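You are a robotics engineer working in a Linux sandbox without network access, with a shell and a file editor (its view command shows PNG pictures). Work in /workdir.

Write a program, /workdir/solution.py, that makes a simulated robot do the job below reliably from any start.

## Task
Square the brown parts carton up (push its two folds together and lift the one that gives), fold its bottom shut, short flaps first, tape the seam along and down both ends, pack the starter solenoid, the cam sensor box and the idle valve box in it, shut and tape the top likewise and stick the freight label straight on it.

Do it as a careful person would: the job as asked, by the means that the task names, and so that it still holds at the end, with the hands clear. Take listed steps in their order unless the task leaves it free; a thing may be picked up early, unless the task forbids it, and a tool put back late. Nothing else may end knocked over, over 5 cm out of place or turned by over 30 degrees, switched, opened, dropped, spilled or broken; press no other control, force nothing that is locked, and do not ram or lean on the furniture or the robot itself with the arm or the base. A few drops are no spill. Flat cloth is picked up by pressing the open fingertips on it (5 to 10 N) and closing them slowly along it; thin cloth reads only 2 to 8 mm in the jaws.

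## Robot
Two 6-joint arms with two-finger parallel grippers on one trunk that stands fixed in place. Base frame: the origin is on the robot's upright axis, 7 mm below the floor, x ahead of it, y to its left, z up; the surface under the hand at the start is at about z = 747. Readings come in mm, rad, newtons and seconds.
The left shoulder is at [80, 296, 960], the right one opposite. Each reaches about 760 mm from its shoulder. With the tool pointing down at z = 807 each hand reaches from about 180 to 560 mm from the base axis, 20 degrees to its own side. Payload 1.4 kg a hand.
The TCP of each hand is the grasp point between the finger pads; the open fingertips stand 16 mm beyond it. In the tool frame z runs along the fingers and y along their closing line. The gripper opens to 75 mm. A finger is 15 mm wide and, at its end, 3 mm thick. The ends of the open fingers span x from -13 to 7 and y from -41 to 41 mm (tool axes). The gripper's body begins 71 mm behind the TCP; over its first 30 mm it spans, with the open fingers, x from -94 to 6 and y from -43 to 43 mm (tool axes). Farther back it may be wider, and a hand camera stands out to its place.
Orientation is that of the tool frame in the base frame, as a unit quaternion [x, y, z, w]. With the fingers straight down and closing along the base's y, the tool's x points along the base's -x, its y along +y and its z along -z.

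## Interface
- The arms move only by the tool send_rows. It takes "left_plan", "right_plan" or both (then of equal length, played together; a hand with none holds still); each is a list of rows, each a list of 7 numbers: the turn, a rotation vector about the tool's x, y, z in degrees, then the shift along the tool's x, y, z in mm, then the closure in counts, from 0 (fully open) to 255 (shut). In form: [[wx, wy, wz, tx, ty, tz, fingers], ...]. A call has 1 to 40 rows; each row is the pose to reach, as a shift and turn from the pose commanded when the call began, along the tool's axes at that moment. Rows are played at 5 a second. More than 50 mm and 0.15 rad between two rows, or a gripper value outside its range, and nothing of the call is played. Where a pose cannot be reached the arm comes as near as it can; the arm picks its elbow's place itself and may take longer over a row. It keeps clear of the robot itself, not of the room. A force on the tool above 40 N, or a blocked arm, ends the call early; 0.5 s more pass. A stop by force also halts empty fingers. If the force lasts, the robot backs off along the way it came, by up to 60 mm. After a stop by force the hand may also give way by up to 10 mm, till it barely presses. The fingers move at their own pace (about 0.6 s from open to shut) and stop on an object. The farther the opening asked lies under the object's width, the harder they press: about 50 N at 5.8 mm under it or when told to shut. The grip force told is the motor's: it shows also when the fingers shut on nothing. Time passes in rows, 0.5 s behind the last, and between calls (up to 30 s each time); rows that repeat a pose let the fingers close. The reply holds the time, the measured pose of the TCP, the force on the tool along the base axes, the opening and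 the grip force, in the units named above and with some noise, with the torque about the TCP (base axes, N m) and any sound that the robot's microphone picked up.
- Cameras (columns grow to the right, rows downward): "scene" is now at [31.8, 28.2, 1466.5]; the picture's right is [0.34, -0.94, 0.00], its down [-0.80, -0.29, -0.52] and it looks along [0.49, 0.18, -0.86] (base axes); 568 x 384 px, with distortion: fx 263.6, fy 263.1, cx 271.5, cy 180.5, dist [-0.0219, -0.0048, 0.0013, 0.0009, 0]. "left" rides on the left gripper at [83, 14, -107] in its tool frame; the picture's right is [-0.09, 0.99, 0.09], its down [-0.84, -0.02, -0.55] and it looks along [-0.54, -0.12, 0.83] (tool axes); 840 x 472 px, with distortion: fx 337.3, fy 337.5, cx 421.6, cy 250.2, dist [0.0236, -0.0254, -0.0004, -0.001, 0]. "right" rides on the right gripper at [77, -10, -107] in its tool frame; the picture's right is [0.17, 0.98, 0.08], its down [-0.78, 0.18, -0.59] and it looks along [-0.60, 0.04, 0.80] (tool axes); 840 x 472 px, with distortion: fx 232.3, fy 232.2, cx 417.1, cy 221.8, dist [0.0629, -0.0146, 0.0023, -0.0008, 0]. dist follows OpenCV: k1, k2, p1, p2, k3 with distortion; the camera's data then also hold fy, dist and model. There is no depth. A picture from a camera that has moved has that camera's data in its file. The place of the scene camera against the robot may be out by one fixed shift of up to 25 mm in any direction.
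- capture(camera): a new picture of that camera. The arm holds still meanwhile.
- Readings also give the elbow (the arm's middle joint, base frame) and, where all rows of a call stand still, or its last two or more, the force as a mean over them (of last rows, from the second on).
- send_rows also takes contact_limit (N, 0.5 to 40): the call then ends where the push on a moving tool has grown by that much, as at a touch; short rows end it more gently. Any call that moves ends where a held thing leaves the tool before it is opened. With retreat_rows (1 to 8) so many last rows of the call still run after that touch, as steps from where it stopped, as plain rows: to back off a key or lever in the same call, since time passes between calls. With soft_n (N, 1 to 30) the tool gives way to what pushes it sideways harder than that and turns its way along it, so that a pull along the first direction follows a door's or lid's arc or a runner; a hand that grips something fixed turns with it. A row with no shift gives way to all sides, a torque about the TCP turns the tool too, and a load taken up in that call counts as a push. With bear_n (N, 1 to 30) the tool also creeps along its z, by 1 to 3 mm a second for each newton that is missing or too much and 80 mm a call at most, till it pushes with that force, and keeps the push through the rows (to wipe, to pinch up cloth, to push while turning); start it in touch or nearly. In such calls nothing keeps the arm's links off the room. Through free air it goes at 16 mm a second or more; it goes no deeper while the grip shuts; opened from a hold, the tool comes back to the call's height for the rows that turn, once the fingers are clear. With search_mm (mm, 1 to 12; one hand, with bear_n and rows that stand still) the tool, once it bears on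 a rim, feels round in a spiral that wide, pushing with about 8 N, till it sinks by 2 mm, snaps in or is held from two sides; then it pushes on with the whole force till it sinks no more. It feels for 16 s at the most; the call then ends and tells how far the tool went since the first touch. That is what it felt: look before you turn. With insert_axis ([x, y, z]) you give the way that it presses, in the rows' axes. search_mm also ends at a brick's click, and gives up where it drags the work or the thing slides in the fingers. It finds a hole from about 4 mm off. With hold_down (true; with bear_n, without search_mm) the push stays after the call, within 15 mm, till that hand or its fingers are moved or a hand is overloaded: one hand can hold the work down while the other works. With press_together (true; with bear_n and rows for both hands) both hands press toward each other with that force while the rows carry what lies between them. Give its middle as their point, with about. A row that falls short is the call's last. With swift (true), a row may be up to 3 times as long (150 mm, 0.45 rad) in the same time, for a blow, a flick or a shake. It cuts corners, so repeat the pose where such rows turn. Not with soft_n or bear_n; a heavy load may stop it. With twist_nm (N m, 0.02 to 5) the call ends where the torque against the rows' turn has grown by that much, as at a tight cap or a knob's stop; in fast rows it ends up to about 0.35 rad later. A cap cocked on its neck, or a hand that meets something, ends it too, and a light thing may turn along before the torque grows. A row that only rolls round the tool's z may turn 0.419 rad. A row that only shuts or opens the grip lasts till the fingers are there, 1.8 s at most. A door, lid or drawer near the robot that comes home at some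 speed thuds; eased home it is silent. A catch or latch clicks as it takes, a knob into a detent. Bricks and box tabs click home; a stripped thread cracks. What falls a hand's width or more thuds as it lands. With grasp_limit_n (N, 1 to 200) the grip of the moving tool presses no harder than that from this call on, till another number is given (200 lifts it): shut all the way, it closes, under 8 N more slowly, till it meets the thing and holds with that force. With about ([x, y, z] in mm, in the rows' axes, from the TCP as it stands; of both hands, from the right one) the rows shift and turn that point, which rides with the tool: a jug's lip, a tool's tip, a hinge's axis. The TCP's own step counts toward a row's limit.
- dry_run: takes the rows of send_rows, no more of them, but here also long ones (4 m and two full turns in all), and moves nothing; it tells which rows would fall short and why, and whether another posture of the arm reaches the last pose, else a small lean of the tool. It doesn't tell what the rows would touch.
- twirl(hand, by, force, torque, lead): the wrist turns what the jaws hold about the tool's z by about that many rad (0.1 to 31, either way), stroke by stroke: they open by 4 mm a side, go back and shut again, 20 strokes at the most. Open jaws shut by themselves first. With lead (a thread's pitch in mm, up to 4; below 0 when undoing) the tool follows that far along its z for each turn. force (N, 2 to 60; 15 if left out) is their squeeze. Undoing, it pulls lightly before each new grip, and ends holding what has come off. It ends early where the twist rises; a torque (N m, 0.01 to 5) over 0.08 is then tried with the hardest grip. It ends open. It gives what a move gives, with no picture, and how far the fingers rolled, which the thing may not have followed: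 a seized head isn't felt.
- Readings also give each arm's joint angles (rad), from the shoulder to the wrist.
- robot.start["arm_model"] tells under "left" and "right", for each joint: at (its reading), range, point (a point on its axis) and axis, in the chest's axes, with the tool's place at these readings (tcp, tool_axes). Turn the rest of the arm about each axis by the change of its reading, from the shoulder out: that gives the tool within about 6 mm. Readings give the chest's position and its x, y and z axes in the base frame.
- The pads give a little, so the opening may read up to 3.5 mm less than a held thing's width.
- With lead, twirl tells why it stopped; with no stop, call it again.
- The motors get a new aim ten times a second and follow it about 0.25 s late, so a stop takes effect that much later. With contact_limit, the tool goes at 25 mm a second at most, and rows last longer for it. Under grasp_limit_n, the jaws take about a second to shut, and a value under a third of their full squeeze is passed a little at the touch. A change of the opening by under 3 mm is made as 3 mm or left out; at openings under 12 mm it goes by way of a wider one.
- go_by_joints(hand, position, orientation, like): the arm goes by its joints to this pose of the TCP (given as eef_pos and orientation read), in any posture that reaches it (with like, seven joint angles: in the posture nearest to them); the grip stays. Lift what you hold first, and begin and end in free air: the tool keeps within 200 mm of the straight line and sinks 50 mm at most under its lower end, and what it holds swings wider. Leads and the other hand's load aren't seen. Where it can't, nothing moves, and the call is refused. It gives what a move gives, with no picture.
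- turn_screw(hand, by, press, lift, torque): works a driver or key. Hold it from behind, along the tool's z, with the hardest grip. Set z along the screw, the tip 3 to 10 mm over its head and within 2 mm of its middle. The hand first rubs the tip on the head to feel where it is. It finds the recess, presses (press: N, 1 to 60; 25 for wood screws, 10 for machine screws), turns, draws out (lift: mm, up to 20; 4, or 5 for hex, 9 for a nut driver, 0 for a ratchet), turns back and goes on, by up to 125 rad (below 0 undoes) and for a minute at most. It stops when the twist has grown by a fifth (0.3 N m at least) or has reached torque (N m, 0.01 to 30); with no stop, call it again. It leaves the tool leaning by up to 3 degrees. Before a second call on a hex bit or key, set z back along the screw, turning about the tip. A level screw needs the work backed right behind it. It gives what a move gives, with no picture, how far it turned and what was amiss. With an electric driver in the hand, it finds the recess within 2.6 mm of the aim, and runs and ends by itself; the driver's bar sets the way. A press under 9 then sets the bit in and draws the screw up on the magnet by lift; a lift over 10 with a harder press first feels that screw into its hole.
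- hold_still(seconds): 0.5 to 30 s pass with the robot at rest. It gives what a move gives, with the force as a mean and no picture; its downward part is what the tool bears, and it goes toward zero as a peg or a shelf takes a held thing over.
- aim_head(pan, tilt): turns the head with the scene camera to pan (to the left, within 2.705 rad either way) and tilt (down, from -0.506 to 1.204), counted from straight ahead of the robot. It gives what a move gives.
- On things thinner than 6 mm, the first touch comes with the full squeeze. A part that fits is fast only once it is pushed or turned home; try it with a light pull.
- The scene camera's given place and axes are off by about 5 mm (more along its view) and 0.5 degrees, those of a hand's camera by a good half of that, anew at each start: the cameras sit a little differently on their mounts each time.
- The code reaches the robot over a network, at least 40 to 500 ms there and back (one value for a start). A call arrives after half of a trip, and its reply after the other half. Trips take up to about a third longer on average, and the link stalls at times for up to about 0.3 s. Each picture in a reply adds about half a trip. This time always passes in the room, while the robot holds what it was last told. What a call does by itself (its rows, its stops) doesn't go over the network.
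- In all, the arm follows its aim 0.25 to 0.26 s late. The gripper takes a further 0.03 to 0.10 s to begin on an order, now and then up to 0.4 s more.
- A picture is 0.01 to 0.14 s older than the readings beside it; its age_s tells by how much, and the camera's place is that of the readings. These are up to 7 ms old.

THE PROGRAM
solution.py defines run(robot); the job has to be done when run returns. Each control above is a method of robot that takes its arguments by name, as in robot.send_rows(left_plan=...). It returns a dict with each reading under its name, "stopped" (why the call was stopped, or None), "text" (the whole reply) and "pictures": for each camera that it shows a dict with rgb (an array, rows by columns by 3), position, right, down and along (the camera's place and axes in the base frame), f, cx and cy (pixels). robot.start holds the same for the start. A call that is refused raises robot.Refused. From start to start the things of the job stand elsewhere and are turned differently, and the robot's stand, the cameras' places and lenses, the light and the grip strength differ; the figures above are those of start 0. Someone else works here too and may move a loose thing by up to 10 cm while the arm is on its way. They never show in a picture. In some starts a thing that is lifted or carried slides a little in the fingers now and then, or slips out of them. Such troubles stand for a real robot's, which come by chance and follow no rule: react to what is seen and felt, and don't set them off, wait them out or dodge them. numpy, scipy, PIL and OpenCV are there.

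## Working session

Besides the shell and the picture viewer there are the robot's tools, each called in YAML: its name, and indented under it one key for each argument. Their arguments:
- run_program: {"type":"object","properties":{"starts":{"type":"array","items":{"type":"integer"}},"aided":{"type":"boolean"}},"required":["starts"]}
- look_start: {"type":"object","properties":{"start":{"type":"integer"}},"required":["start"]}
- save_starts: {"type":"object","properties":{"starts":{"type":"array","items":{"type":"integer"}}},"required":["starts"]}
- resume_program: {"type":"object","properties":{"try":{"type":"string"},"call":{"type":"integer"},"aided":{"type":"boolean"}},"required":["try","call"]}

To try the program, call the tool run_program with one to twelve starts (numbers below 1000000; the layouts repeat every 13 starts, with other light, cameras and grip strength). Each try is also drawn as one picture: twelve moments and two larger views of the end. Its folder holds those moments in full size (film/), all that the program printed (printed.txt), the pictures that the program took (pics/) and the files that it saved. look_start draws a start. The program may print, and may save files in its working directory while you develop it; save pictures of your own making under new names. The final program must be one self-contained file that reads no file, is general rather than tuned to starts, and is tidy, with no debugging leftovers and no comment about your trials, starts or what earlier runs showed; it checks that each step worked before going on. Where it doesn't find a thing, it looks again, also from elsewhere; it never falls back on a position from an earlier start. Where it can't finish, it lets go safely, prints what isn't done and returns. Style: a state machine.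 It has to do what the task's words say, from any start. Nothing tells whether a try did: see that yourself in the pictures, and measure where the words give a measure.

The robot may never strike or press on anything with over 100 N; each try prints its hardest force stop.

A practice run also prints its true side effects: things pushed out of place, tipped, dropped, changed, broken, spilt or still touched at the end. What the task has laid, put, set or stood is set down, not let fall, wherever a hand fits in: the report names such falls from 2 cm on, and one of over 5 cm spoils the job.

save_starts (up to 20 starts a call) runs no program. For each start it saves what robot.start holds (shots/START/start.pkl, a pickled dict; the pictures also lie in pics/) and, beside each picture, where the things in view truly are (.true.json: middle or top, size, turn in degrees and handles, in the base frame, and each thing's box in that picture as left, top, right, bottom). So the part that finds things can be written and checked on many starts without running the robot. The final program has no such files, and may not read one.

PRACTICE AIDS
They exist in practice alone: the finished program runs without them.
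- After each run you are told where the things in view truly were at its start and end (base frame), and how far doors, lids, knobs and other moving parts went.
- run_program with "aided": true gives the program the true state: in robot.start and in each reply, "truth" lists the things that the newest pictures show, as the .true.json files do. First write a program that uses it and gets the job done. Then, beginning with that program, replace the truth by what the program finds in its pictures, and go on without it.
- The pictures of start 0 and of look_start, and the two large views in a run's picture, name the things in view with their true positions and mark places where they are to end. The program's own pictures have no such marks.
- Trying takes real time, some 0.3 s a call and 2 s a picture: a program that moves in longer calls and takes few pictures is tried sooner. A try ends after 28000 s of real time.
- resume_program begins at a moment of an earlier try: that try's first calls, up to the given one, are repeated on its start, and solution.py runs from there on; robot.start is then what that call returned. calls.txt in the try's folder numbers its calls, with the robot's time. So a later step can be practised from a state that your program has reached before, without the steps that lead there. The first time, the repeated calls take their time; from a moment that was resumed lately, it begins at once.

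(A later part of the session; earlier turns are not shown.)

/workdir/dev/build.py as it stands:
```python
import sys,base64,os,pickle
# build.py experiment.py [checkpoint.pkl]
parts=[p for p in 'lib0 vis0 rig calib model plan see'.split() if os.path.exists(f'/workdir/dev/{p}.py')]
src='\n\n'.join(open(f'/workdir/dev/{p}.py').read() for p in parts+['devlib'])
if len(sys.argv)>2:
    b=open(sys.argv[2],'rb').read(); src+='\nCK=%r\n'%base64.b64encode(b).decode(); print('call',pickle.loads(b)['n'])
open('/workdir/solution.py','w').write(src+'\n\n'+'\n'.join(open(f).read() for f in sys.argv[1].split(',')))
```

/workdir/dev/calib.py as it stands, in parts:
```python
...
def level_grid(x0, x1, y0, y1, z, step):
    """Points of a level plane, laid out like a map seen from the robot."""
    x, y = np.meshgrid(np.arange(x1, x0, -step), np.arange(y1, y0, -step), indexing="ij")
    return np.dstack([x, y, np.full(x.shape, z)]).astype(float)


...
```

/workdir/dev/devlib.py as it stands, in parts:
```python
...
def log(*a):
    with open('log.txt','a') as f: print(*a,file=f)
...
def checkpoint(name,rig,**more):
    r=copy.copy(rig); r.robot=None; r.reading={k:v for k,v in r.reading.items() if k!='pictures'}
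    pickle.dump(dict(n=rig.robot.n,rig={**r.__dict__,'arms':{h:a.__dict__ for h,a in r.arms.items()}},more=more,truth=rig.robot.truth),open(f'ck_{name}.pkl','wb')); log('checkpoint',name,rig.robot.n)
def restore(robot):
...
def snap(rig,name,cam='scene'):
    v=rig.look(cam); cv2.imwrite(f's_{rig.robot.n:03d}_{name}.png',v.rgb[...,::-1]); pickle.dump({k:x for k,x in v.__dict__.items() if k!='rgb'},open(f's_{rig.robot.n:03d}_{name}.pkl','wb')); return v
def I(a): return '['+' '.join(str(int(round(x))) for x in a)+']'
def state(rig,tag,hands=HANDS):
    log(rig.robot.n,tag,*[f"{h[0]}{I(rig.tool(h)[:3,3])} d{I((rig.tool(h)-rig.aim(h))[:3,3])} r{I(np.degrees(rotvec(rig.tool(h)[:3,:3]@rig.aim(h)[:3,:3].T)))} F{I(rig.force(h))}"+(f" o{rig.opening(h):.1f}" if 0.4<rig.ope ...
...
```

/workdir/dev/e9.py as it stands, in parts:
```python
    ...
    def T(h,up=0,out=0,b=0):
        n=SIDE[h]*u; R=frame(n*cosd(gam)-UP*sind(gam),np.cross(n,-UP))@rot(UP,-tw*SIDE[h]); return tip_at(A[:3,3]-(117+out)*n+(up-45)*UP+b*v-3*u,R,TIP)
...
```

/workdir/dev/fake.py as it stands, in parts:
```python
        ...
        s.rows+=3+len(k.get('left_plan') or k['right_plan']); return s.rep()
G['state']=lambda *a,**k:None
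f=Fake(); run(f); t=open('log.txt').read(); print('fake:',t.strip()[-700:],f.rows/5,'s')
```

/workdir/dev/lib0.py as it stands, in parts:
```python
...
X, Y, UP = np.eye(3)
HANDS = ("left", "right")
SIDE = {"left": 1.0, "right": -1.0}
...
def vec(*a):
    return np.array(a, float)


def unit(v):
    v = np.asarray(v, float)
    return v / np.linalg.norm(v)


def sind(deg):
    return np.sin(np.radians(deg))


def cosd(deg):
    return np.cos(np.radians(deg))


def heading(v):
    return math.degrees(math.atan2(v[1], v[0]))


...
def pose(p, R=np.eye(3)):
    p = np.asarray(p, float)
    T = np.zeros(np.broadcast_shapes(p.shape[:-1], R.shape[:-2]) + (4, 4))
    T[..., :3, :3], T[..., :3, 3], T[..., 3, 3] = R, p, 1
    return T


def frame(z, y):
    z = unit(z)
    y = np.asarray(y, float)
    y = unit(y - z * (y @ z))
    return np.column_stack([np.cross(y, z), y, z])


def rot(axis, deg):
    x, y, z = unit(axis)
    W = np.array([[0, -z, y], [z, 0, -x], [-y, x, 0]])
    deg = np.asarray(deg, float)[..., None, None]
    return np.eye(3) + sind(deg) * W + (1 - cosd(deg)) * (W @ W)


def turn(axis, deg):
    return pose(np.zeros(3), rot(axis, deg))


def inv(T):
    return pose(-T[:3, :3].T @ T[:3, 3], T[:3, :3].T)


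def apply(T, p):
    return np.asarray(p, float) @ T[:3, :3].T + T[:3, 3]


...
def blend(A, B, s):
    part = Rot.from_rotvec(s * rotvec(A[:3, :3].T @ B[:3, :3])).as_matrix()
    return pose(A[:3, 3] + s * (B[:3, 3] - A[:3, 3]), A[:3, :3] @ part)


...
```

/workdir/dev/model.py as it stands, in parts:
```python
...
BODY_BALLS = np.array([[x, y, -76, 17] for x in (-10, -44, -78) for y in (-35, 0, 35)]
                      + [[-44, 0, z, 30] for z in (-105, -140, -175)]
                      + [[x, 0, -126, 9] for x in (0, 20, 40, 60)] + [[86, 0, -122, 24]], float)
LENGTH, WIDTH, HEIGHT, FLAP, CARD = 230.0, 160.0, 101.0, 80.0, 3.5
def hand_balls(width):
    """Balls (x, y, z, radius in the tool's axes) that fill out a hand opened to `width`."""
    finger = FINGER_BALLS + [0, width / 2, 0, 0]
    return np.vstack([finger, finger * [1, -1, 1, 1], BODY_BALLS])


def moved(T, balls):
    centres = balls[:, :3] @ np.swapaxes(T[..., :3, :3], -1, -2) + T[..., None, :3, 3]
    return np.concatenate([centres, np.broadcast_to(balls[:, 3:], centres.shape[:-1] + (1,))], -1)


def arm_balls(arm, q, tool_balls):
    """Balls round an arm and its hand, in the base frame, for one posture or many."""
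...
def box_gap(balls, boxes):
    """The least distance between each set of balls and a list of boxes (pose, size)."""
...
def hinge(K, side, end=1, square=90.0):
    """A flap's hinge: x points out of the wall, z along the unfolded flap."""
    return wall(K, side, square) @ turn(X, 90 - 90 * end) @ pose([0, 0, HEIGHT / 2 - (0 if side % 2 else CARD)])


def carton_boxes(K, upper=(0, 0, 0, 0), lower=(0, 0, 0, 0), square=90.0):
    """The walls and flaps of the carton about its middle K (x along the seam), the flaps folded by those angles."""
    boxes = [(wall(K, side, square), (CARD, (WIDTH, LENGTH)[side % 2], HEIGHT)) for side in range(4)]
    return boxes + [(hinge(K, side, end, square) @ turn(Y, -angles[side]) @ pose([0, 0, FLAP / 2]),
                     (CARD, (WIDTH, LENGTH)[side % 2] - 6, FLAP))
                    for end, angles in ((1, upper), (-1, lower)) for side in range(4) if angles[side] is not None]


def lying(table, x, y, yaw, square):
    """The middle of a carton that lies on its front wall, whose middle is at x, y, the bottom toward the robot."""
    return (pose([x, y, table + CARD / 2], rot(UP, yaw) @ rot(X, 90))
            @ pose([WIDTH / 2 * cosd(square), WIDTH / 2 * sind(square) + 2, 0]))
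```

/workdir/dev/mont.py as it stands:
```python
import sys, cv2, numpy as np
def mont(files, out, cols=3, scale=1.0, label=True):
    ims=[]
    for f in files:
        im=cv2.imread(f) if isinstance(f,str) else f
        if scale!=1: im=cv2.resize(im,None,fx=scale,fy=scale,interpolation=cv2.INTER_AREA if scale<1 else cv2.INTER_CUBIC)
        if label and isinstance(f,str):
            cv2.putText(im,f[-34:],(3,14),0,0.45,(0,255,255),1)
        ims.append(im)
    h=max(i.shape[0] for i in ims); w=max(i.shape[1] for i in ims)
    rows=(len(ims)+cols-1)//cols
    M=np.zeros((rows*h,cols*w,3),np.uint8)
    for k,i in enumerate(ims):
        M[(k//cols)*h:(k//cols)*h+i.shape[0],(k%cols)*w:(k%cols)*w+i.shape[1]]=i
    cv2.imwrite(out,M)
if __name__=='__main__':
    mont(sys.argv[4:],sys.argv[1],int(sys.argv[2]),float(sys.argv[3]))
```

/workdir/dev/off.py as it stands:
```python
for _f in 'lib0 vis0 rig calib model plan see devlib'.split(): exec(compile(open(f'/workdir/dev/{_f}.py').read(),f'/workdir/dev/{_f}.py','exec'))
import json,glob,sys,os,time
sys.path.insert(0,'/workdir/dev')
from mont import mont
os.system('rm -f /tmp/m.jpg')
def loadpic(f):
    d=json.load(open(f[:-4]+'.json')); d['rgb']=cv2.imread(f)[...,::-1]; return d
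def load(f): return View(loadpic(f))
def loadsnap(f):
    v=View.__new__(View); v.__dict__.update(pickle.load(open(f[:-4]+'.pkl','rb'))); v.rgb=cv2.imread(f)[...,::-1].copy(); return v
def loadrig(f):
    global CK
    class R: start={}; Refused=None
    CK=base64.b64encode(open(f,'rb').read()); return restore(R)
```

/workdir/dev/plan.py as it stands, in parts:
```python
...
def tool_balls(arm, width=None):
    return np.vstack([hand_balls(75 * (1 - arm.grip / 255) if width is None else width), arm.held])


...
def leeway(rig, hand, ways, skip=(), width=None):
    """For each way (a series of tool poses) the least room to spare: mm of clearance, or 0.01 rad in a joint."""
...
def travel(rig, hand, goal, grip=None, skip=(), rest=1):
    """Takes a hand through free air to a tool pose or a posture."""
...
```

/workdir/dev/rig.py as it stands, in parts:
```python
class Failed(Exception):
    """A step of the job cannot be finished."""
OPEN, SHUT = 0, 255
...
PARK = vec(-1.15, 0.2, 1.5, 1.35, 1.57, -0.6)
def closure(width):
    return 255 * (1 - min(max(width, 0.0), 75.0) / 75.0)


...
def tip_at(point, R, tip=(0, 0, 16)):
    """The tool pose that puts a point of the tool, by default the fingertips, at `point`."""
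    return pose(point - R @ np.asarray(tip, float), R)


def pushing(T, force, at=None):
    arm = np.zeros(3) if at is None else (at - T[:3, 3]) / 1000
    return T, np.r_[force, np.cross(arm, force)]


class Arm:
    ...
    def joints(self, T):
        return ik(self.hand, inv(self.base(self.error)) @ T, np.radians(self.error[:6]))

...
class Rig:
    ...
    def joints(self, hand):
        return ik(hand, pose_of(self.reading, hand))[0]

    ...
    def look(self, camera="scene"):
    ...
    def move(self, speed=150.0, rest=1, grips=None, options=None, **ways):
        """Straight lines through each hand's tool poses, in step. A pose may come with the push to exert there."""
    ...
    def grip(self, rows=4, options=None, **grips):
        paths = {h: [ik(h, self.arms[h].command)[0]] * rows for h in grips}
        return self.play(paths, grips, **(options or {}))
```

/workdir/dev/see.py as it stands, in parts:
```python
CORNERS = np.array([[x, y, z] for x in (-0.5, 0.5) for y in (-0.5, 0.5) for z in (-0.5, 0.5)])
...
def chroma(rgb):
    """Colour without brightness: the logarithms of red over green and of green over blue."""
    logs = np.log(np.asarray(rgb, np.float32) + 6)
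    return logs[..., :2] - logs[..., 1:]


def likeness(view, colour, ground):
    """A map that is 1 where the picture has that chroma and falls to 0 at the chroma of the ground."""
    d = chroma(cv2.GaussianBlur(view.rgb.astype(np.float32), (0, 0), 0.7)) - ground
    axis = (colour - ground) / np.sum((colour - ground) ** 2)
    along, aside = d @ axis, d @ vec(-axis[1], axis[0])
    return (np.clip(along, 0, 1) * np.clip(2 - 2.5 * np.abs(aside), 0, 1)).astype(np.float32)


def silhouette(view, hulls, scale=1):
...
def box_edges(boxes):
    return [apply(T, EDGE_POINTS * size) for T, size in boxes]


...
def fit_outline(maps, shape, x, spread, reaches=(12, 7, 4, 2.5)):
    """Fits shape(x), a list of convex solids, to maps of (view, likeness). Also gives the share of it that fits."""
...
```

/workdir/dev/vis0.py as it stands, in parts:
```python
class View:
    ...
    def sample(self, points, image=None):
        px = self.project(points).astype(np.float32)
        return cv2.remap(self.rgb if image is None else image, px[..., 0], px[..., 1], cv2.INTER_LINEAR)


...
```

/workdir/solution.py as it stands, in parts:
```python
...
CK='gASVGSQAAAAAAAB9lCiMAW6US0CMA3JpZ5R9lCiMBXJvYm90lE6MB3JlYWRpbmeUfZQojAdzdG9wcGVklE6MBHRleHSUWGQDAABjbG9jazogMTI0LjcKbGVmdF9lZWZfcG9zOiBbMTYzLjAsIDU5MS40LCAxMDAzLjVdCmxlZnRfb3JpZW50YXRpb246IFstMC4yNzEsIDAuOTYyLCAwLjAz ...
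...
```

```bash
cd /workdir && cat >> dev/model.py <<'E'


class Carton:
    """The carton's middle K, the angle between its walls, and how far its bottom and top flaps are folded."""

    def __init__(self, K, square=90.0, bottom=(0, 0, 0, 0), top=(0, 0, 0, 0)):
        self.K, self.square, self.bottom, self.top = K, square, np.array(bottom, float), np.array(top, float)

    def boxes(self, K=None):
        return carton_boxes(self.K if K is None else K, self.bottom, self.top, self.square)

    def shifted(self, x, y, yaw):
        return pose(self.K[:3, 3] + [x, y, 0], rot(UP, yaw) @ self.K[:3, :3])
E
cat >> dev/see.py <<'E'


def hidden_by_arms(rig, view):
    """The pixels that the arms may cover."""
    mask, eye = np.zeros((view.h, view.w), np.uint8), view.T[:3, 3]
    ring = np.column_stack([cosd(np.arange(0, 360, 30)), sind(np.arange(0, 360, 30)), np.zeros(12)])
    for hand, arm in rig.arms.items():
        balls = [b for b in arm_balls(arm, rig.joints(hand), tool_balls(arm)) if np.linalg.norm(b[:3] - eye) > b[3] + 45]
        mask |= silhouette(view, [b[:3] + (b[3] + 9) * ring @ frame(b[:3] - eye, view.T[:3, 1]).T for b in balls])
    return mask > 0


def card_map(rig, view, tints):
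    return view, np.where(hidden_by_arms(rig, view), np.nan, likeness(view, *tints)).astype(np.float32)


def fit_carton(maps, carton, loose=25.0, square=0.0, bottom=0.0, top=0.0):
    """The carton where the maps show it on the bench; the numbers say how far each of its measures may be off."""
    spread = np.r_[loose, loose, loose / 3, square, np.broadcast_to(bottom, 4), np.broadcast_to(top, 4)]
    free = spread > 0

    def changed(x):
        d = np.zeros(12)
        d[free] = x
        return Carton(carton.shifted(*d[:3]), carton.square + d[3], carton.bottom + d[4:8], carton.top + d[8:])

    x, share = fit_outline(maps, lambda x: box_edges(changed(x).boxes()), np.zeros(free.sum()), spread[free])
    return changed(x), share
E
cat >> dev/plan.py <<'E'


def attitudes(direction, spread, step=12.0, rolls=20):
    """Tool attitudes, at every roll, whose fingers point within `spread` degrees of a direction."""
    R = frame(direction, np.cross(direction, [0.31, 0.17, 0.9]) + 1e-3 * Y)
    leans = [rot(rot(UP, a) @ X, lean) for lean in np.arange(0, spread + 1e-6, step)
             for a in np.linspace(0, 360, max(1, round(360 * sind(lean) / step)), endpoint=False)]
    return (R @ np.array(leans)[:, None] @ rot(UP, np.arange(0, 360, rolls))).reshape(-1, 3, 3)
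E
cat > dev/job.py <<'E'
TIP = vec(-1, 0, 16)


def behind_tips(width=0.0):
    balls = hand_balls(width)
    return balls[balls[:, 2] < -5]


def fingertip_way(rig, hand, points, shapes, direction, spread=50.0, keep=None):
    """The tool attitude that takes the shut fingertips along `points` with most room, the carton being `shapes` there."""
    R = attitudes(direction, spread)
    ways = tip_at(np.array(points)[None], R[:, None], TIP)
    spare = np.minimum(leeway(rig, hand, ways, ("carton", "arm"), 0.0), 30)
    good = np.flatnonzero(spare > 0)
    if not len(good):
        raise Failed(f"the {hand} hand cannot reach the carton")
    for k, boxes in enumerate(shapes):
        spare[good] = np.minimum(spare[good], 4 * box_gap(moved(ways[good, k], behind_tips()), boxes) + 4)
    if keep is not None:
        q = rig.arms[hand].joints(ways[good])[0]
        balls = arm_balls(rig.arms[hand], q, BODY_BALLS)
        for k, (point, normal) in enumerate(keep):
            spare[good] = np.minimum(spare[good], 2 * ((balls[:, k, :, :3] - point) @ normal - balls[:, k, :, 3]).min(-1))
    best = np.argmax(spare + 20 * R[:, :, 2] @ unit(direction))
    log('way', hand, round(spare[best]), R[best][:, 2], R[best][:, 0])
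    return R[best]


def slide(rig, carton, goal, axis, half, height, force=4.0):
    """Takes the carton between both hands' fingertips, across its own `axis`, and slides it over the bench."""
    stations = [blend(carton.K, goal, s) for s in np.linspace(0, 1, 5)]
    axis = axis * np.sign((stations[2][:3, :3] @ axis)[1])

    def outward(hand, K):
        return SIDE[hand] * K[:3, :3] @ axis

    def point(hand, K, gap=0.0):
        return vec(*K[:2, 3], rig.table + height) + (half + gap) * outward(hand, K)

    R = {}
    for h in HANDS:
        Ks = stations[:1] + stations[::2] + stations[-1:]
        R[h] = fingertip_way(rig, h, [point(h, K, gap) for K, gap in zip(Ks, (25, 0, 0, 0, 25))],
                             [carton.boxes(K) for K in Ks], -outward(h, stations[2]) - UP,
                             keep=[(K[:3, 3], outward(h, K)) for K in Ks])

    def at(hand, K, gap=0.0, push=0.0):
        return pushing(tip_at(point(hand, K, gap), R[hand], TIP), -push * outward(hand, K), point(hand, K))

    for h in HANDS:
        travel(rig, h, at(h, carton.K, 25)[0], SHUT, rest=0)
    rig.move(speed=70, **{h: [at(h, carton.K)] + [at(h, K, 0, force) for K in stations + stations[-1:] * 2]
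                          + [at(h, goal), at(h, goal, 25)] for h in HANDS})
    carton.K = goal
    rig.room["carton"] = carton.boxes()


def relook(rig, carton, tints, **free):
    found, share = fit_carton([card_map(rig, snap(rig, 'c'), tints)], carton, **free)
    log('seen', I(found.K[:3, 3]), round(heading(found.K[:3, 0])), 'moved', I((found.K - carton.K)[:3, 3]), round(found.square), I(found.bottom), I(found.top), round(share, 2), angles(rig.robot))
    carton.__dict__.update(found.__dict__)
    rig.room["carton"] = carton.boxes()


def flap_pinches(carton, end, sides=range(4)):
    """Tool poses, in the carton's axes, that pinch a flap by its free edge, and the room that each leaves."""
    angles = carton.bottom if end > 0 else carton.top
    G = np.array([hinge(np.eye(4), side, end, carton.square) @ turn(Y, -angles[side])
                  @ pose([0, s * ((WIDTH, LENGTH)[side % 2] / 2 - 34), FLAP - 14], rot(X, lean) @ frame(-UP, face * X))
                  for side in sides for s in np.linspace(-1, 1, 7) for lean in range(-60, 61, 10) for face in (1, -1)])
    room = box_gap(moved(np.stack([G, G @ pose(-45 * UP)], 1), hand_balls(40)), carton.boxes(np.eye(4))).min(1)
    return G[room > 3], room[room > 3]


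def carry(rig, carton, goals, end, lift=40.0, hands=HANDS):
    """Pinches a flap and sets the carton down at the handiest of the goals."""
    G, room = flap_pinches(carton, end)
    back, best = pose(-45 * UP), (0,)
    corners = np.concatenate([apply(T, CORNERS * size) for T, size in carton.boxes(np.eye(4))])

    def raised(K):
        return pose((rig.table + lift - apply(K, corners)[:, 2].min()) * UP) @ K

    for hand in hands:
        for goal in goals:
            path = [carton.K] + [raised(blend(carton.K, goal, s)) for s in np.linspace(0, 1, 7)] + [goal]
            ways = np.stack([carton.K @ G @ back] + [K @ G for K in path] + [goal @ G @ back], 1)
            spare = np.minimum(leeway(rig, hand, ways, ("carton", "arm"), 40), 3 * room)
            best = max(best, (spare.max(), hand, goal, ways[np.argmax(spare)]), key=lambda b: b[0])
    if not best[0]:
        raise Failed("no flap of the carton is within reach")
    _, hand, goal, way = best
    log('carry', hand, round(best[0]), round(heading(goal[:3, 0])))
    travel(rig, hand, way[0], closure(40))
    rig.move(speed=80, **{hand: way[1]})
    rig.grip(**{hand: SHUT}); state(rig, 'pinched', [hand])
    rig.move(speed=120, **{hand: list(way[2:-2])}); snap(rig, 'up'); state(rig, 'up', [hand])
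    rig.move(speed=60, rest=2, **{hand: way[-2]}); rig.look(); state(rig, 'down', [hand])
    rig.grip(**{hand: closure(40)})
    rig.move(**{hand: way[-1]})
    carton.K = goal
    rig.room["carton"] = carton.boxes()
    return hand
E
sed -i "s/model plan see'/model plan see job'/" dev/build.py; sed -i "s/plan see devlib/plan see job devlib/" dev/off.py
cat >> dev/devlib.py <<'E'
def ck(name,rig,carton,tints,**more): checkpoint(name,rig,carton=carton.__dict__,tints=tints,**more)
def back(robot):
    rig,m=restore(robot); c=Carton(np.eye(4)); c.__dict__.update(m['carton']); return rig,c,m['tints'],m
E
cat > dev/e12.py <<'E'
def main(robot):
    rig,m=restore(robot)
    v=rig.look(); d=pickle.loads(base64.b64decode(CK))
    c=Carton(lying(rig.table,394,-124,-95.2,86),86); rig.room['carton']=c.boxes()
    col=lambda p:np.median(chroma(v.sample(p)).reshape(-1,2),0)
    tints=(col(level_grid(340,440,-170,-70,rig.table+164,4)),col(level_grid(300,500,-380,-300,rig.table,4)))
    relook(rig,c,tints,square=5)
    slide(rig,c,lying(rig.table,435,-140,-118,c.square),X,LENGTH/2+2,90)
    for h in HANDS: travel(rig,h,PARK)
    relook(rig,c,tints,square=5); ck('slid',rig,c,tints)
    h=carry(rig,c,[pose([440,-110,rig.table+HEIGHT/2+FLAP],rot(UP,y)) for y in (90,105,120,135,150)],1)
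    travel(rig,h,PARK); relook(rig,c,tints,square=5); ck('stand',rig,c,tints)
E
time ./b dev/e12.py runs/013_start8/ck_sq.pkl; cat /tmp/fake/log.txt
```

```text
call 64
fake: seen [375 -132 818] -97 moved [-18 -2 0] 81 [0 0 0 0] [0 0 0 0] 0.32 
way left 30 [-0.1 -0.8 -0.6] [-0.6  0.5 -0.6]
way right 30 [ 0.4  0.7 -0.6] [-0.9  0.5 -0. ]
seen [429 -174 817] -126 moved [0 -23 0] 90 [0 0 0 0] [0 0 0 0] 0.28 
checkpoint slid 72
carry right 9 90
seen [437 -121 865] 100 moved [-3 -11 0] 74 [0 0 0 0] [0 0 0 0] 0.35 
checkpoint stand 84 50.0 s
seen [375 -132 818] -97 moved [-18 -2 0] 81 [0 0 0 0] [0 0 0 0] 0.32 
way left 30 [-0.1 -0.8 -0.6] [-0.6  0.5 -0.6]
way right 30 [ 0.4  0.7 -0.6] [-0.9  0.5 -0. ]
seen [429 -174 817] -126 moved [0 -23 0] 90 [0 0 0 0] [0 0 0 0] 0.28 
checkpoint slid 72
carry right 9 90
seen [437 -121 865] 100 moved [-3 -11 0] 74 [0 0 0 0] [0 0 0 0] 0.35 
checkpoint stand 84
real	0m3.885s
user	0m4.057s
sys	0m0.060s
```

```bash
cd /workdir && python3 - <<'E'
s=open('dev/job.py').read()
a=s.index('def carry(')
s=s[:a]+'''def carry(rig, carton, goals, end, lift=45.0, hands=HANDS):
    """Pinches a flap and sets the carton down at the handiest of the goals."""
    G, room = flap_pinches(carton, end)
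    back, up, best = pose(-45 * UP), pose(lift * UP), (0,)
    for hand in hands:
        def spare(K):
            return leeway(rig, hand, np.stack([K @ G @ back, K @ G, up @ K @ G], 1), ("carton", "arm"), 40)

        first = np.minimum(spare(carton.K), 3 * room)
        for goal in goals:
            both = np.minimum(first, spare(goal))
            best = max(best, (both.max(), hand, goal, G[np.argmax(both)]), key=lambda b: b[0])
    if not best[0]:
        raise Failed("no flap of the carton is within reach")
    _, hand, goal, G = best
    arm = rig.arms[hand]
    log('carry', hand, round(best[0]), round(heading(goal[:3, 0])), I(G[:3, 3]), G[:3, 2])
    travel(rig, hand, carton.K @ G @ back, closure(40))
    rig.move(speed=80, **{hand: carton.K @ G})
    rig.grip(**{hand: SHUT}); state(rig, 'pinched', [hand])
    rig.move(**{hand: up @ carton.K @ G}); snap(rig, 'up'); state(rig, 'up', [hand])
    points = np.concatenate(box_edges(carton.boxes(inv(G))))[::4, 0]
    arm.held, rig.room["carton"] = np.column_stack([points, np.full(len(points), 5.0)]), []
    travel(rig, hand, up @ goal @ G); snap(rig, 'up'); state(rig, 'up', [hand])
    rig.move(speed=60, rest=2, **{hand: goal @ G}); rig.look(); state(rig, 'down', [hand])
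    rig.grip(**{hand: closure(40)})
    rig.move(**{hand: goal @ G @ back})
    carton.K = goal
    arm.held, rig.room["carton"] = arm.held[:0], carton.boxes()
    return hand
'''
open('dev/job.py','w').write(s)
E
time ./b dev/e12.py runs/013_start8/ck_sq.pkl
```

```text
call 64
fake: seen [375 -132 818] -97 moved [-18 -2 0] 81 [0 0 0 0] [0 0 0 0] 0.32 
way left 30 [-0.1 -0.8 -0.6] [-0.6  0.5 -0.6]
way right 30 [ 0.4  0.7 -0.6] [-0.9  0.5 -0. ]
seen [429 -174 817] -126 moved [0 -23 0] 90 [0 0 0 0] [0 0 0 0] 0.28 
checkpoint slid 72
carry right 46 90 [-115 0 113] [-0.  -0.9 -0.5]
seen [437 -121 865] 100 moved [-3 -11 0] 74 [0 0 0 0] [0 0 0 0] 0.35 
checkpoint stand 85 48.0 s
real	0m7.205s
user	0m7.325s
sys	0m0.125s
```

resume_program:
  try: "013_start8"
  call: 64
  aided: true

```text
start 8: the program ran to its end; ended at 180 s after 21 calls; force stops 0; side effects: none; picture: runs/027_start8/film.png
truly, at the start (base frame, mm): brown parts carton middle [378.0, -123.0, 734.0], turned -96.0 degrees; starter solenoid middle [320.0, 281.0, 756.0], turned 68.0 degrees; brown parts carton inside top [334.0, -118.0, 816.0], turned -96.0 degrees; cam sensor box middle [309.0, 148.0, 752.0], turned 46.0 degrees; idle valve box middle [412.0, 137.0, 757.0], turned 110.0 degrees; freight label middle [549.0, 137.0, 808.0], turned -69.0 degrees; brown parts carton left wall middle [382.0, -88.0, 741.0], turned to 2.0 degrees (shut 90.0, open 0.0); brown parts carton front bottom flap middle [287.0, -113.0, 734.0], turned to 0.0 degrees (shut 90.0, open 0.0); brown parts carton left bottom flap middle [295.0, -79.0, 741.0], turned to 0.0 degrees (shut 90.0, open 0.0); brown parts carton back wall middle [362.0, -282.0, 744.0], turned to 178.0 degrees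 (shut 90.0, open 0.0); brown parts carton front top flap middle [469.0, -132.0, 734.0], turned to 0.0 degrees (shut 90.0, open 0.0); brown parts carton left top flap middle [469.0, -97.0, 741.0], turned to 0.0 degrees (shut 90.0, open 0.0); brown parts carton back bottom flap middle [271.0, -272.0, 744.0], turned to 0.0 degrees (shut 90.0, open 0.0); brown parts carton back top flap middle [453.0, -291.0, 744.0], turned to 0.0 degrees (shut 90.0, open 0.0); label feeder middle [574.0, 146.0, 770.0], turned -69.0 degrees; red tape gun middle [470.0, -464.0, 761.0], turned -20.0 degrees
truly, at the end (base frame, mm): brown parts carton middle [430.0, -105.0, 734.0], turned -115.0 degrees; starter solenoid middle [320.0, 281.0, 756.0], turned 68.0 degrees; cam sensor box middle [309.0, 148.0, 752.0], turned 46.0 degrees; idle valve box middle [412.0, 138.0, 757.0], turned 109.0 degrees; freight label middle [549.0, 137.0, 808.0], turned -69.0 degrees; red tape gun middle [470.0, -464.0, 761.0], turned -20.0 degrees
truly, parts that move: brown parts carton left wall turns from 90 (shut) to 0 (open) degrees: 2 at the start, 2 to 135 on the way, 58.6 at the end; brown parts carton front bottom flap turns from 90 (shut) to 0 (open) degrees: 0 at the start, 0 to 0 on the way, 0 at the end; brown parts carton left bottom flap turns from 90 (shut) to 0 (open) degrees: 0 at the start, 0 to 1.9 on the way, 1.5 at the end; brown parts carton back wall turns from 90 (shut) to 0 (open) degrees: 178 at the start, 45 to 178 on the way, 121.4 at the end; brown parts carton front top flap turns from 90 (shut) to 0 (open) degrees: 0 at the start, 0 to 0 on the way, 0 at the end; brown parts carton left top flap turns from 90 (shut) to 0 (open) degrees: 0 at the start, 0 to 1.3 on the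 way, 1.3 at the end; brown parts carton back bottom flap turns from 90 (shut) to 0 (open) degrees: 0 at the start, 0 to 0 on the way, 0 at the end; brown parts carton back top flap turns from 90 (shut) to 0 (open) degrees: 0 at the start, 0 to 0 on the way, 0 at the end
```

```bash
cd /workdir && ./last 3 0.8
```

```text
/workdir/runs/027_start8
seen [394 -131 818] -95 moved [0 -1 0] 85 [0 0 0 0] [0 0 0 0] 0.97  |[ 381 -123  734] y-96 t0
way left 30 [-0.1 -0.8 -0.6] [-0.6  0.5 -0.6]
way right 30 [ 0.2  0.7 -0.7] [-0.8  0.6  0.3]
seen [423 -134 818] -123 moved [-9 12 0] 78 [0 0 0 0] [0 0 0 0] 0.36  |[ 429 -104  734] y-115 t0
checkpoint slid 72
carry right 46 90 [-115 0 113] [-0.2 -0.8 -0.5]
75 pinched r[389 26 820] d[0 2 2] r[1 0 0] F[0 1 0] W=58.6  |[ 430 -105  734] y-115 t0
77 up r[389 24 861] d[0 0 -2] r[0 0 0] F[0 1 0] W=58.6  |[ 430 -105  734] y-115 t0
79 up r[439 -224 1025] d[-1 1 3] r[0 0 0] F[-1 -1 -1] W=58.6  |[ 430 -105  734] y-115 t0
81 down r[440 -224 980] d[0 1 2] r[0 0 0] F[0 0 1] W=58.6  |[ 430 -105  734] y-115 t0
seen [451 -128 865] 94 moved [11 -18 0] 59 [0 0 0 0] [0 0 0 0] 0.08  |[ 430 -105  734] y-115 t0
checkpoint stand 85
```

View /tmp/m.jpg

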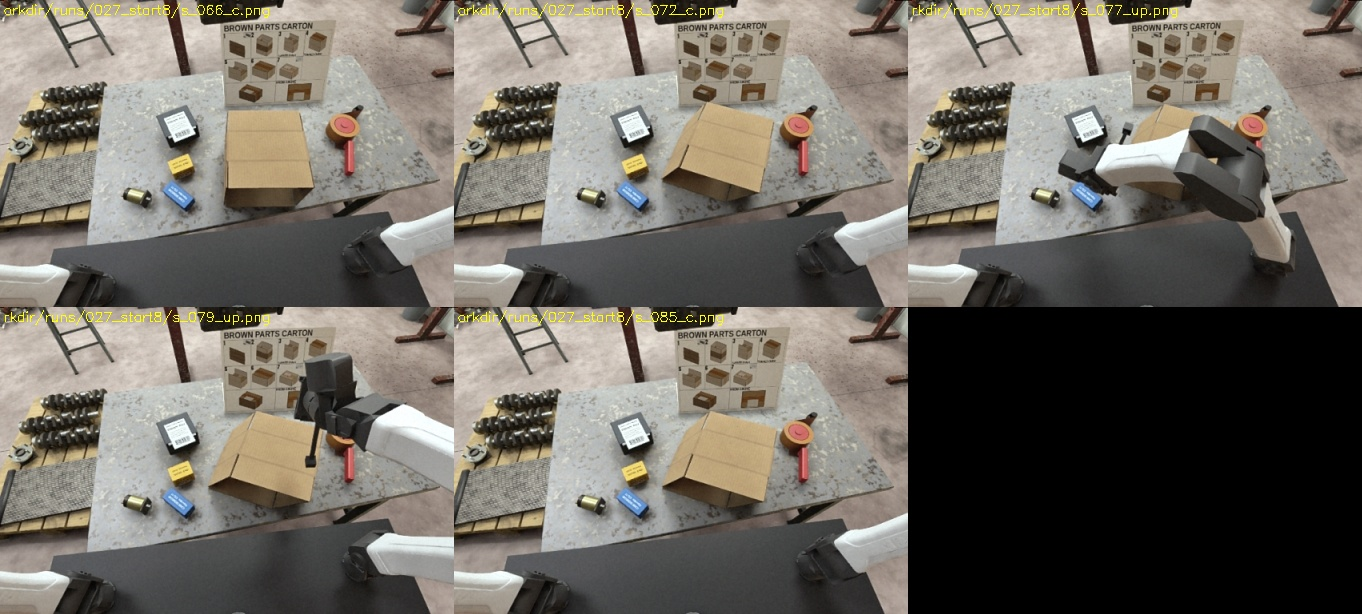

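```bash
cd /workdir && sed -n 64,76p runs/027_start8/calls.txt | cut -c1-150; ls runs/027_start8/film; python3 dev/mont.py /tmp/m.jpg 3 0.75 $(ls runs/027_start8/film/*.png | head -6)
```

```text
64 124.9 s capture
65 125.1 s capture
66 125.3 s capture
67 130.2 s send_rows
68 133.4 s send_rows
69 137.9 s send_rows
70 143.2 s send_rows
71 146.3 s send_rows
72 146.4 s capture
73 157.4 s send_rows
74 158.9 s send_rows
75 160.6 s send_rows
76 161.8 s send_rows
00_117s.png
01_125s.png
02_125s.png
03_125s.png
04_133s.png
05_143s.png
06_146s.png
07_157s.png
08_162s.png
09_172s.png
10_180s.png
11_180s.png
```

View /tmp/m.jpg

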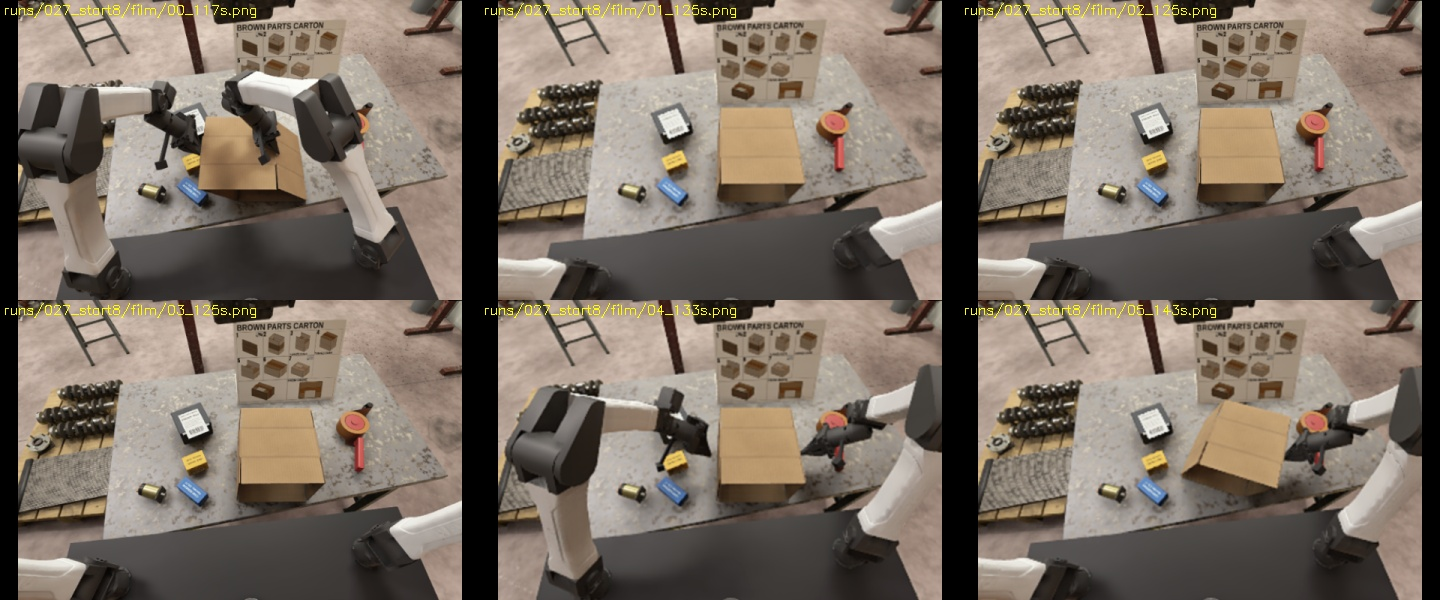

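```bash
cd /workdir && python3 - <<'E'
s=open('dev/job.py').read()
s=s.replace("rig.table + height) +","rig.table + heights[hand]) +").replace("axis, half, height, force","axis, half, heights, force")
s=s.replace('''    found, share = fit_carton([card_map(rig, snap(rig, 'c'), tints)], carton, **free)
''','''    maps = [card_map(rig, snap(rig, 'c'), tints)]
    guesses = [carton] + [Carton(carton.K, w, carton.bottom, carton.top) for w in (55, 70, 85) if free.get("square")]
    found, share = max((fit_carton(maps, guess, **free) for guess in guesses), key=lambda fit: fit[1])
''')
open('dev/job.py','w').write(s)
s=open('dev/e12.py').read().replace("LENGTH/2+2,90)","LENGTH/2+2,dict(left=14,right=32),3.0)")
open('dev/e12.py','w').write(s)
E
./b dev/e12.py runs/013_start8/ck_sq.pkl | tail -3
```

```text
carry right 46 90 [-115 0 113] [ 0.  -0.9 -0.5]
seen [425 -120 865] 104 moved [-15 -10 0] 69 [0 0 0 0] [0 0 0 0] 0.37 
checkpoint stand 85 51.8 s
```

resume_program:
  try: "013_start8"
  call: 64
  aided: true

```text
start 8: the program ran to its end; ended at 151 s after 8 calls; force stops 0; side effects: none; picture: runs/028_start8/film.png
truly, at the start (base frame, mm): brown parts carton middle [378.0, -123.0, 734.0], turned -96.0 degrees; starter solenoid middle [320.0, 281.0, 756.0], turned 68.0 degrees; brown parts carton inside top [334.0, -118.0, 816.0], turned -96.0 degrees; cam sensor box middle [309.0, 148.0, 752.0], turned 46.0 degrees; idle valve box middle [412.0, 137.0, 757.0], turned 110.0 degrees; freight label middle [549.0, 137.0, 808.0], turned -69.0 degrees; brown parts carton left wall middle [382.0, -88.0, 741.0], turned to 2.0 degrees (shut 90.0, open 0.0); brown parts carton front bottom flap middle [287.0, -113.0, 734.0], turned to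 0.0 degrees (shut 90.0, open 0.0); brown parts carton left bottom flap middle [295.0, -79.0, 741.0], turned to 0.0 degrees (shut 90.0, open 0.0); brown parts carton back wall middle [362.0, -282.0, 744.0], turned to 178.0 degrees (shut 90.0, open 0.0); brown parts carton front top flap middle [469.0, -132.0, 734.0], turned to 0.0 degrees (shut 90.0, open 0.0); brown parts carton left top flap middle [469.0, -97.0, 741.0], turned to 0.0 degrees (shut 90.0, open 0.0); brown parts carton back bottom flap middle [271.0, -272.0, 744.0], turned to 0.0 degrees (shut 90.0, open 0.0); brown parts carton back top flap middle [453.0, -291.0, 744.0], turned to 0.0 degrees (shut 90.0, open 0.0); label feeder middle [574.0, 146.0, 770.0], turned -69.0 degrees; red tape gun middle [470.0, -464.0, 761.0], turned -20.0 degrees
truly, at the end (base frame, mm): brown parts carton middle [369.0, -115.0, 734.0], turned -103.0 degrees; starter solenoid middle [320.0, 281.0, 756.0], turned 68.0 degrees; cam sensor box middle [309.0, 148.0, 752.0], turned 46.0 degrees; idle valve box middle [393.0, 183.0, 757.0], turned 109.0 degrees; freight label middle [550.0, 138.0, 808.0], turned -69.0 degrees; brown parts carton right bottom flap middle [250.0, -239.0, 809.0], turned to -0.0 degrees (shut 90.0, open 0.0); brown parts carton right wall middle [336.0, -259.0, 810.0], turned to 67.8 degrees (shut 90.0, open 0.0); red tape gun middle [470.0, -464.0, 761.0], turned -20.0 degrees
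truly, parts that move: brown parts carton left wall turns from 90 (shut) to 0 (open) degrees: 2 at the start, 2 to 135 on the way, 67.8 at the end; brown parts carton front bottom flap turns from 90 (shut) to 0 (open) degrees: 0 at the start, 0 to 0 on the way, 0 at the end; brown parts carton left bottom flap turns from 90 (shut) to 0 (open) degrees: 0 at the start, 0 to 0 on the way, 0 at the end; brown parts carton back wall turns from 90 (shut) to 0 (open) degrees: 178 at the start, 45 to 178 on the way, 112.2 at the end; brown parts carton front top flap turns from 90 (shut) to 0 (open) degrees: 0 at the start, 0 to 0 on the way, 0 at the end; brown parts carton left top flap turns from 90 (shut) to 0 (open) degrees: 0 at the start, 0 to 1.5 on the way, 1.5 at the end; brown parts carton back bottom flap turns from 90 (shut) to 0 (open) degrees: 0 at the start, 0 to 0 on the way, 0 at the end; brown parts carton back top flap turns from 90 (shut) to 0 (open) degrees: 0 at the start, 0 to 0 on the way, 0 at the end
```

```bash
cd /workdir && ./last 3 0.8
```

```text
/workdir/runs/028_start8
seen [394 -131 818] -95 moved [0 -1 0] 85 [0 0 0 0] [0 0 0 0] 0.98  |[ 381 -123  734] y-96 t0
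way left 0 [-0.2 -0.8 -0.5] [ 0.3 -0.6  0.7]
way right 5 [ 0.6  0.6 -0.6] [-0.8  0.4 -0.4]
STOP 69 stopped in row 11 (left hand): the arm was blocked (hand on something outside); the commanded pose is now the measured one
NOTE 69 ['the left wrist leant on something, up to 19 N', 'stops so far: 1', 'stopped in row 11 (left hand): the arm was blocked (hand on something outside); the commanded pose is now the measured one']
NOTE 70 ['stops so far: 1']
NOTE 71 ['stops so far: 1']
seen [373 -145 818] -103 moved [-59 1 0] 68 [0 0 0 0] [0 0 0 0] 0.93 W=67.8  |[ 369 -115  734] y-103 t0
checkpoint slid 72
carry:raise Failed("no flap of the carton is within reach") < main:h=carry(rig,c,[pose([440,-110,rig.table+HEIGHT/2+FLAP],rot(UP,y)) for  Failed('no flap of the carton is within reach')
```

View /tmp/m.jpg

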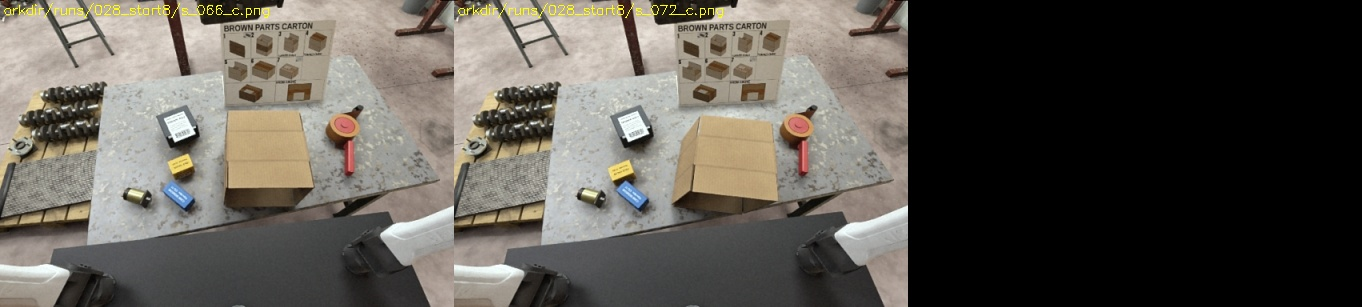

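```bash
cd /workdir && python3 - <<'E'
s=open('dev/job.py').read()
s+='''

def outline_balls(boxes, radius=4.0):
    points = np.concatenate(box_edges(boxes))[::4, 0]
    return np.column_stack([points, np.full(len(points), radius)])


def pinch_room(rig, hand, K, G, lift=45.0):
    ways = np.stack([K @ G @ pose(-45 * UP), K @ G, pose(lift * UP) @ K @ G], 1)
    return leeway(rig, hand, ways, ("carton", "arm"), 40)


def pushed(K, aside, length):
    """Where the lying carton gets when it is pushed along its own axis, `aside` of its middle."""
    swing = math.degrees(length * aside / 94.0 ** 2)
    return pose(K[:3, 3] - length * rot(UP, swing / 2) @ K[:3, 2], rot(UP, swing) @ K[:3, :3])


def nudge(rig, carton, goals):
    """Pushes the lying carton by its near edge to where a flap is easier to pinch. False if nothing is to be won."""
    G, room = flap_pinches(carton, 1)
    ends = {h: np.minimum(3 * room, np.max([pinch_room(rig, h, K, G) for K in goals], 0)) for h in HANDS}
    balls = outline_balls(carton.boxes(np.eye(4)))
    things = [box for name, boxes in rig.room.items() if name not in ("carton", "bench") for box in boxes]
    clear = min(box_gap(moved(carton.K, balls), things), 15)

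    def worth(aside, length):
        K = pushed(carton.K, aside, length)
        if box_gap(moved(np.array([K, pushed(carton.K, aside, length / 2)]), balls), things).min() < clear:
            return -1e3
        return min(32, max(np.minimum(end[end > 5], pinch_room(rig, h, K, G[end > 5])).max(initial=-50)
                           for h, end in ends.items() if (end > 5).any())) - 0.08 * length

    now = worth(0, 0)
    best, aside, length = max((worth(a, n), a, n) for a in (-85, -55, -25, 0) for n in range(12, 90, 12))
    log('nudge', round(now), round(best), aside, length)
    if now > 18 or best < now + 3:
        return False
    edge = apply(hinge(np.eye(4), 1, 1, carton.square), [-14, 0, FLAP + 5])
    edge[0] = np.clip(aside, edge[0] - 90, edge[0] + 90)
    Ks = [pushed(carton.K, aside, n) for n in np.linspace(0, length, 5)]
    points = [apply(Ks[0], edge + 18 * UP)] + [apply(K, edge) for K in Ks] + [apply(Ks[-1], edge + 18 * UP)]
    R = fingertip_way(rig, "left", points, [carton.boxes(K) for K in Ks[:1] + Ks + Ks[-1:]], -UP, 36)
    travel(rig, "left", tip_at(points[0], R, TIP), SHUT, rest=0)
    rig.move(speed=70, left=[tip_at(p, R, TIP) for p in points[1:-1] + points[-2:]])
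    carton.K = Ks[-1]
    rig.room["carton"] = carton.boxes()
    travel(rig, "left", PARK)
    return True
'''
open('dev/job.py','w').write(s)
s=open('dev/e12.py').read()
a=s.index('    slide(')
s=s[:a]+'''    goals=[pose([440,-110,rig.table+HEIGHT/2+FLAP],rot(UP,y)) for y in (90,105,120,135)]
    for k in range(2):
        if not nudge(rig,c,goals): break
        relook(rig,c,tints,square=5)
    ck('slid',rig,c,tints)
    h=carry(rig,c,goals,1)
    travel(rig,h,PARK); relook(rig,c,tints,square=5); ck('stand',rig,c,tints)
'''
open('dev/e12.py','w').write(s)
s=open('dev/fake.py').read()
s=s.replace("G['state']=lambda *a,**k:None","G['state']=lambda *a,**k:None\nG['fit_carton']=lambda maps,c,**k:(c,1.0)")
open('dev/fake.py','w').write(s)
E
time ./b dev/e12.py runs/013_start8/ck_sq.pkl
```

```text
call 64
fake: seen [393 -130 818] -95 moved [0 0 0] 86 [0 0 0 0] [0 0 0 0] 1.0 
nudge 0 30 -85 24
way left 30 [ 0.2 -0.  -1. ] [-1.  -0.2 -0.2]
seen [417 -134 818] -108 moved [0 0 0] 86 [0 0 0 0] [0 0 0 0] 1.0 
nudge 32 31 -25 12
checkpoint slid 70
carry right 34 90 [-116 -15 113] [-0.1 -0.9 -0.5]
seen [440 -110 865] 90 moved [0 0 0] 86 [0 0 0 0] [0 0 0 0] 1.0 
checkpoint stand 83 40.6 s
real	0m6.052s
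user	0m6.105s
sys	0m0.159s
```

resume_program:
  try: "013_start8"
  call: 64
  aided: true

```text
start 8: the program ran to its end; ended at 175 s after 19 calls; force stops 0; side effects: none; picture: runs/029_start8/film.png
truly, at the start (base frame, mm): brown parts carton middle [378.0, -123.0, 734.0], turned -96.0 degrees; starter solenoid middle [320.0, 281.0, 756.0], turned 68.0 degrees; brown parts carton inside top [334.0, -118.0, 816.0], turned -96.0 degrees; cam sensor box middle [309.0, 148.0, 752.0], turned 46.0 degrees; idle valve box middle [412.0, 137.0, 757.0], turned 110.0 degrees; freight label middle [549.0, 137.0, 808.0], turned -69.0 degrees; brown parts carton left wall middle [382.0, -88.0, 741.0], turned to 2.0 degrees (shut 90.0, open 0.0); brown parts carton front bottom flap middle [287.0, -113.0, 734.0], turned to 0.0 degrees (shut 90.0, open 0.0); brown parts carton left bottom flap middle [295.0, -79.0, 741.0], turned to 0.0 degrees (shut 90.0, open 0.0); brown parts carton back wall middle [362.0, -282.0, 744.0], turned to 178.0 degrees (shut 90.0, open 0.0); brown parts carton front top flap middle [469.0, -132.0, 734.0], turned to 0.0 degrees (shut 90.0, open 0.0); brown parts carton left top flap middle [469.0, -97.0, 741.0], turned to 0.0 degrees (shut 90.0, open 0.0); brown parts carton back bottom flap middle [271.0, -272.0, 744.0], turned to 0.0 degrees (shut 90.0, open 0.0); brown parts carton back top flap middle [453.0, -291.0, 744.0], turned to 0.0 degrees (shut 90.0, open 0.0); label feeder middle [574.0, 146.0, 770.0], turned -69.0 degrees; red tape gun middle [470.0, -464.0, 761.0], turned -20.0 degrees
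truly, at the end (base frame, mm): brown parts carton middle [484.0, -117.0, 864.0], turned 101.0 degrees; starter solenoid middle [320.0, 281.0, 756.0], turned 68.0 degrees; brown parts carton inside top [404.0, -134.0, 909.0], turned 101.0 degrees; cam sensor box middle [309.0, 148.0, 752.0], turned 46.0 degrees; idle valve box middle [412.0, 138.0, 757.0], turned 109.0 degrees; freight label middle [549.0, 137.0, 808.0], turned -69.0 degrees; red tape gun middle [470.0, -464.0, 761.0], turned -20.0 degrees
truly, parts that move: brown parts carton left wall turns from 90 (shut) to 0 (open) degrees: 2 at the start, 2 to 135 on the way, 72.8 at the end; brown parts carton front bottom flap turns from 90 (shut) to 0 (open) degrees: 0 at the start, 0 to 0.1 on the way, 0.1 at the end; brown parts carton left bottom flap turns from 90 (shut) to 0 (open) degrees: 0 at the start, -6 to 0.6 on the way, 0.5 at the end; brown parts carton back wall turns from 90 (shut) to 0 (open) degrees: 178 at the start, 45 to 178 on the way, 107.2 at the end; brown parts carton front top flap turns from 90 (shut) to 0 (open) degrees: 0 at the start, 0 to 0.9 on the way, 0.9 at the end; brown parts carton left top flap turns from 90 (shut) to 0 (open) degrees: 0 at the start, 0 to 1.3 on the way, 1.3 at the end; brown parts carton back bottom flap turns from 90 (shut) to 0 (open) degrees: 0 at the start, 0 to 1.4 on the way, 1.4 at the end; brown parts carton back top flap turns from 90 (shut) to 0 (open) degrees: 0 at the start, 0 to 0 on the way, -0 at the end
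```

```bash
cd /workdir && ./last 3 0.8
```

```text
/workdir/runs/029_start8
seen [394 -131 818] -95 moved [0 -1 0] 85 [0 0 0 0] [0 0 0 0] 0.98  |[ 381 -123  734] y-96 t0
nudge -1 30 -85 24
way left 30 [ 0.2 -0.  -1. ] [-1.  -0.2 -0.2]
seen [421 -132 818] -108 moved [4 3 0] 85 [0 0 0 0] [0 0 0 0] 0.93  |[ 410 -121  734] y-109 t0
nudge 32 31 -55 12
checkpoint slid 70
carry right 32 90 [-116 -15 113] [-0.1 -0.9 -0.5]
73 pinched r[350 14 804] d[0 1 1] r[0 0 0] F[0 0 0] o2.6 W=84.1  |[ 409 -125  734] y-108 t0
75 up r[349 13 843] d[-1 0 -4] r[0 0 0] F[0 0 -1] o2.6 W=94.2  |[ 408 -126  754] y-108 t9
77 up r[451 -227 1016] d[-4 -1 -7] r[-1 2 0] F[0 0 -1] o2.6 W=74.0 lb=-6 |[ 475 -124  883] y101 t86
79 down r[456 -227 981] d[0 -1 3] r[-1 0 0] F[0 0 2] o2.6 W=72.8  |[ 484 -117  864] y101 t90
seen [430 -113 865] 97 moved [-10 -3 0] 77 [0 0 0 0] [0 0 0 0] 0.81  |[ 484 -117  864] y101 t90
checkpoint stand 83
```

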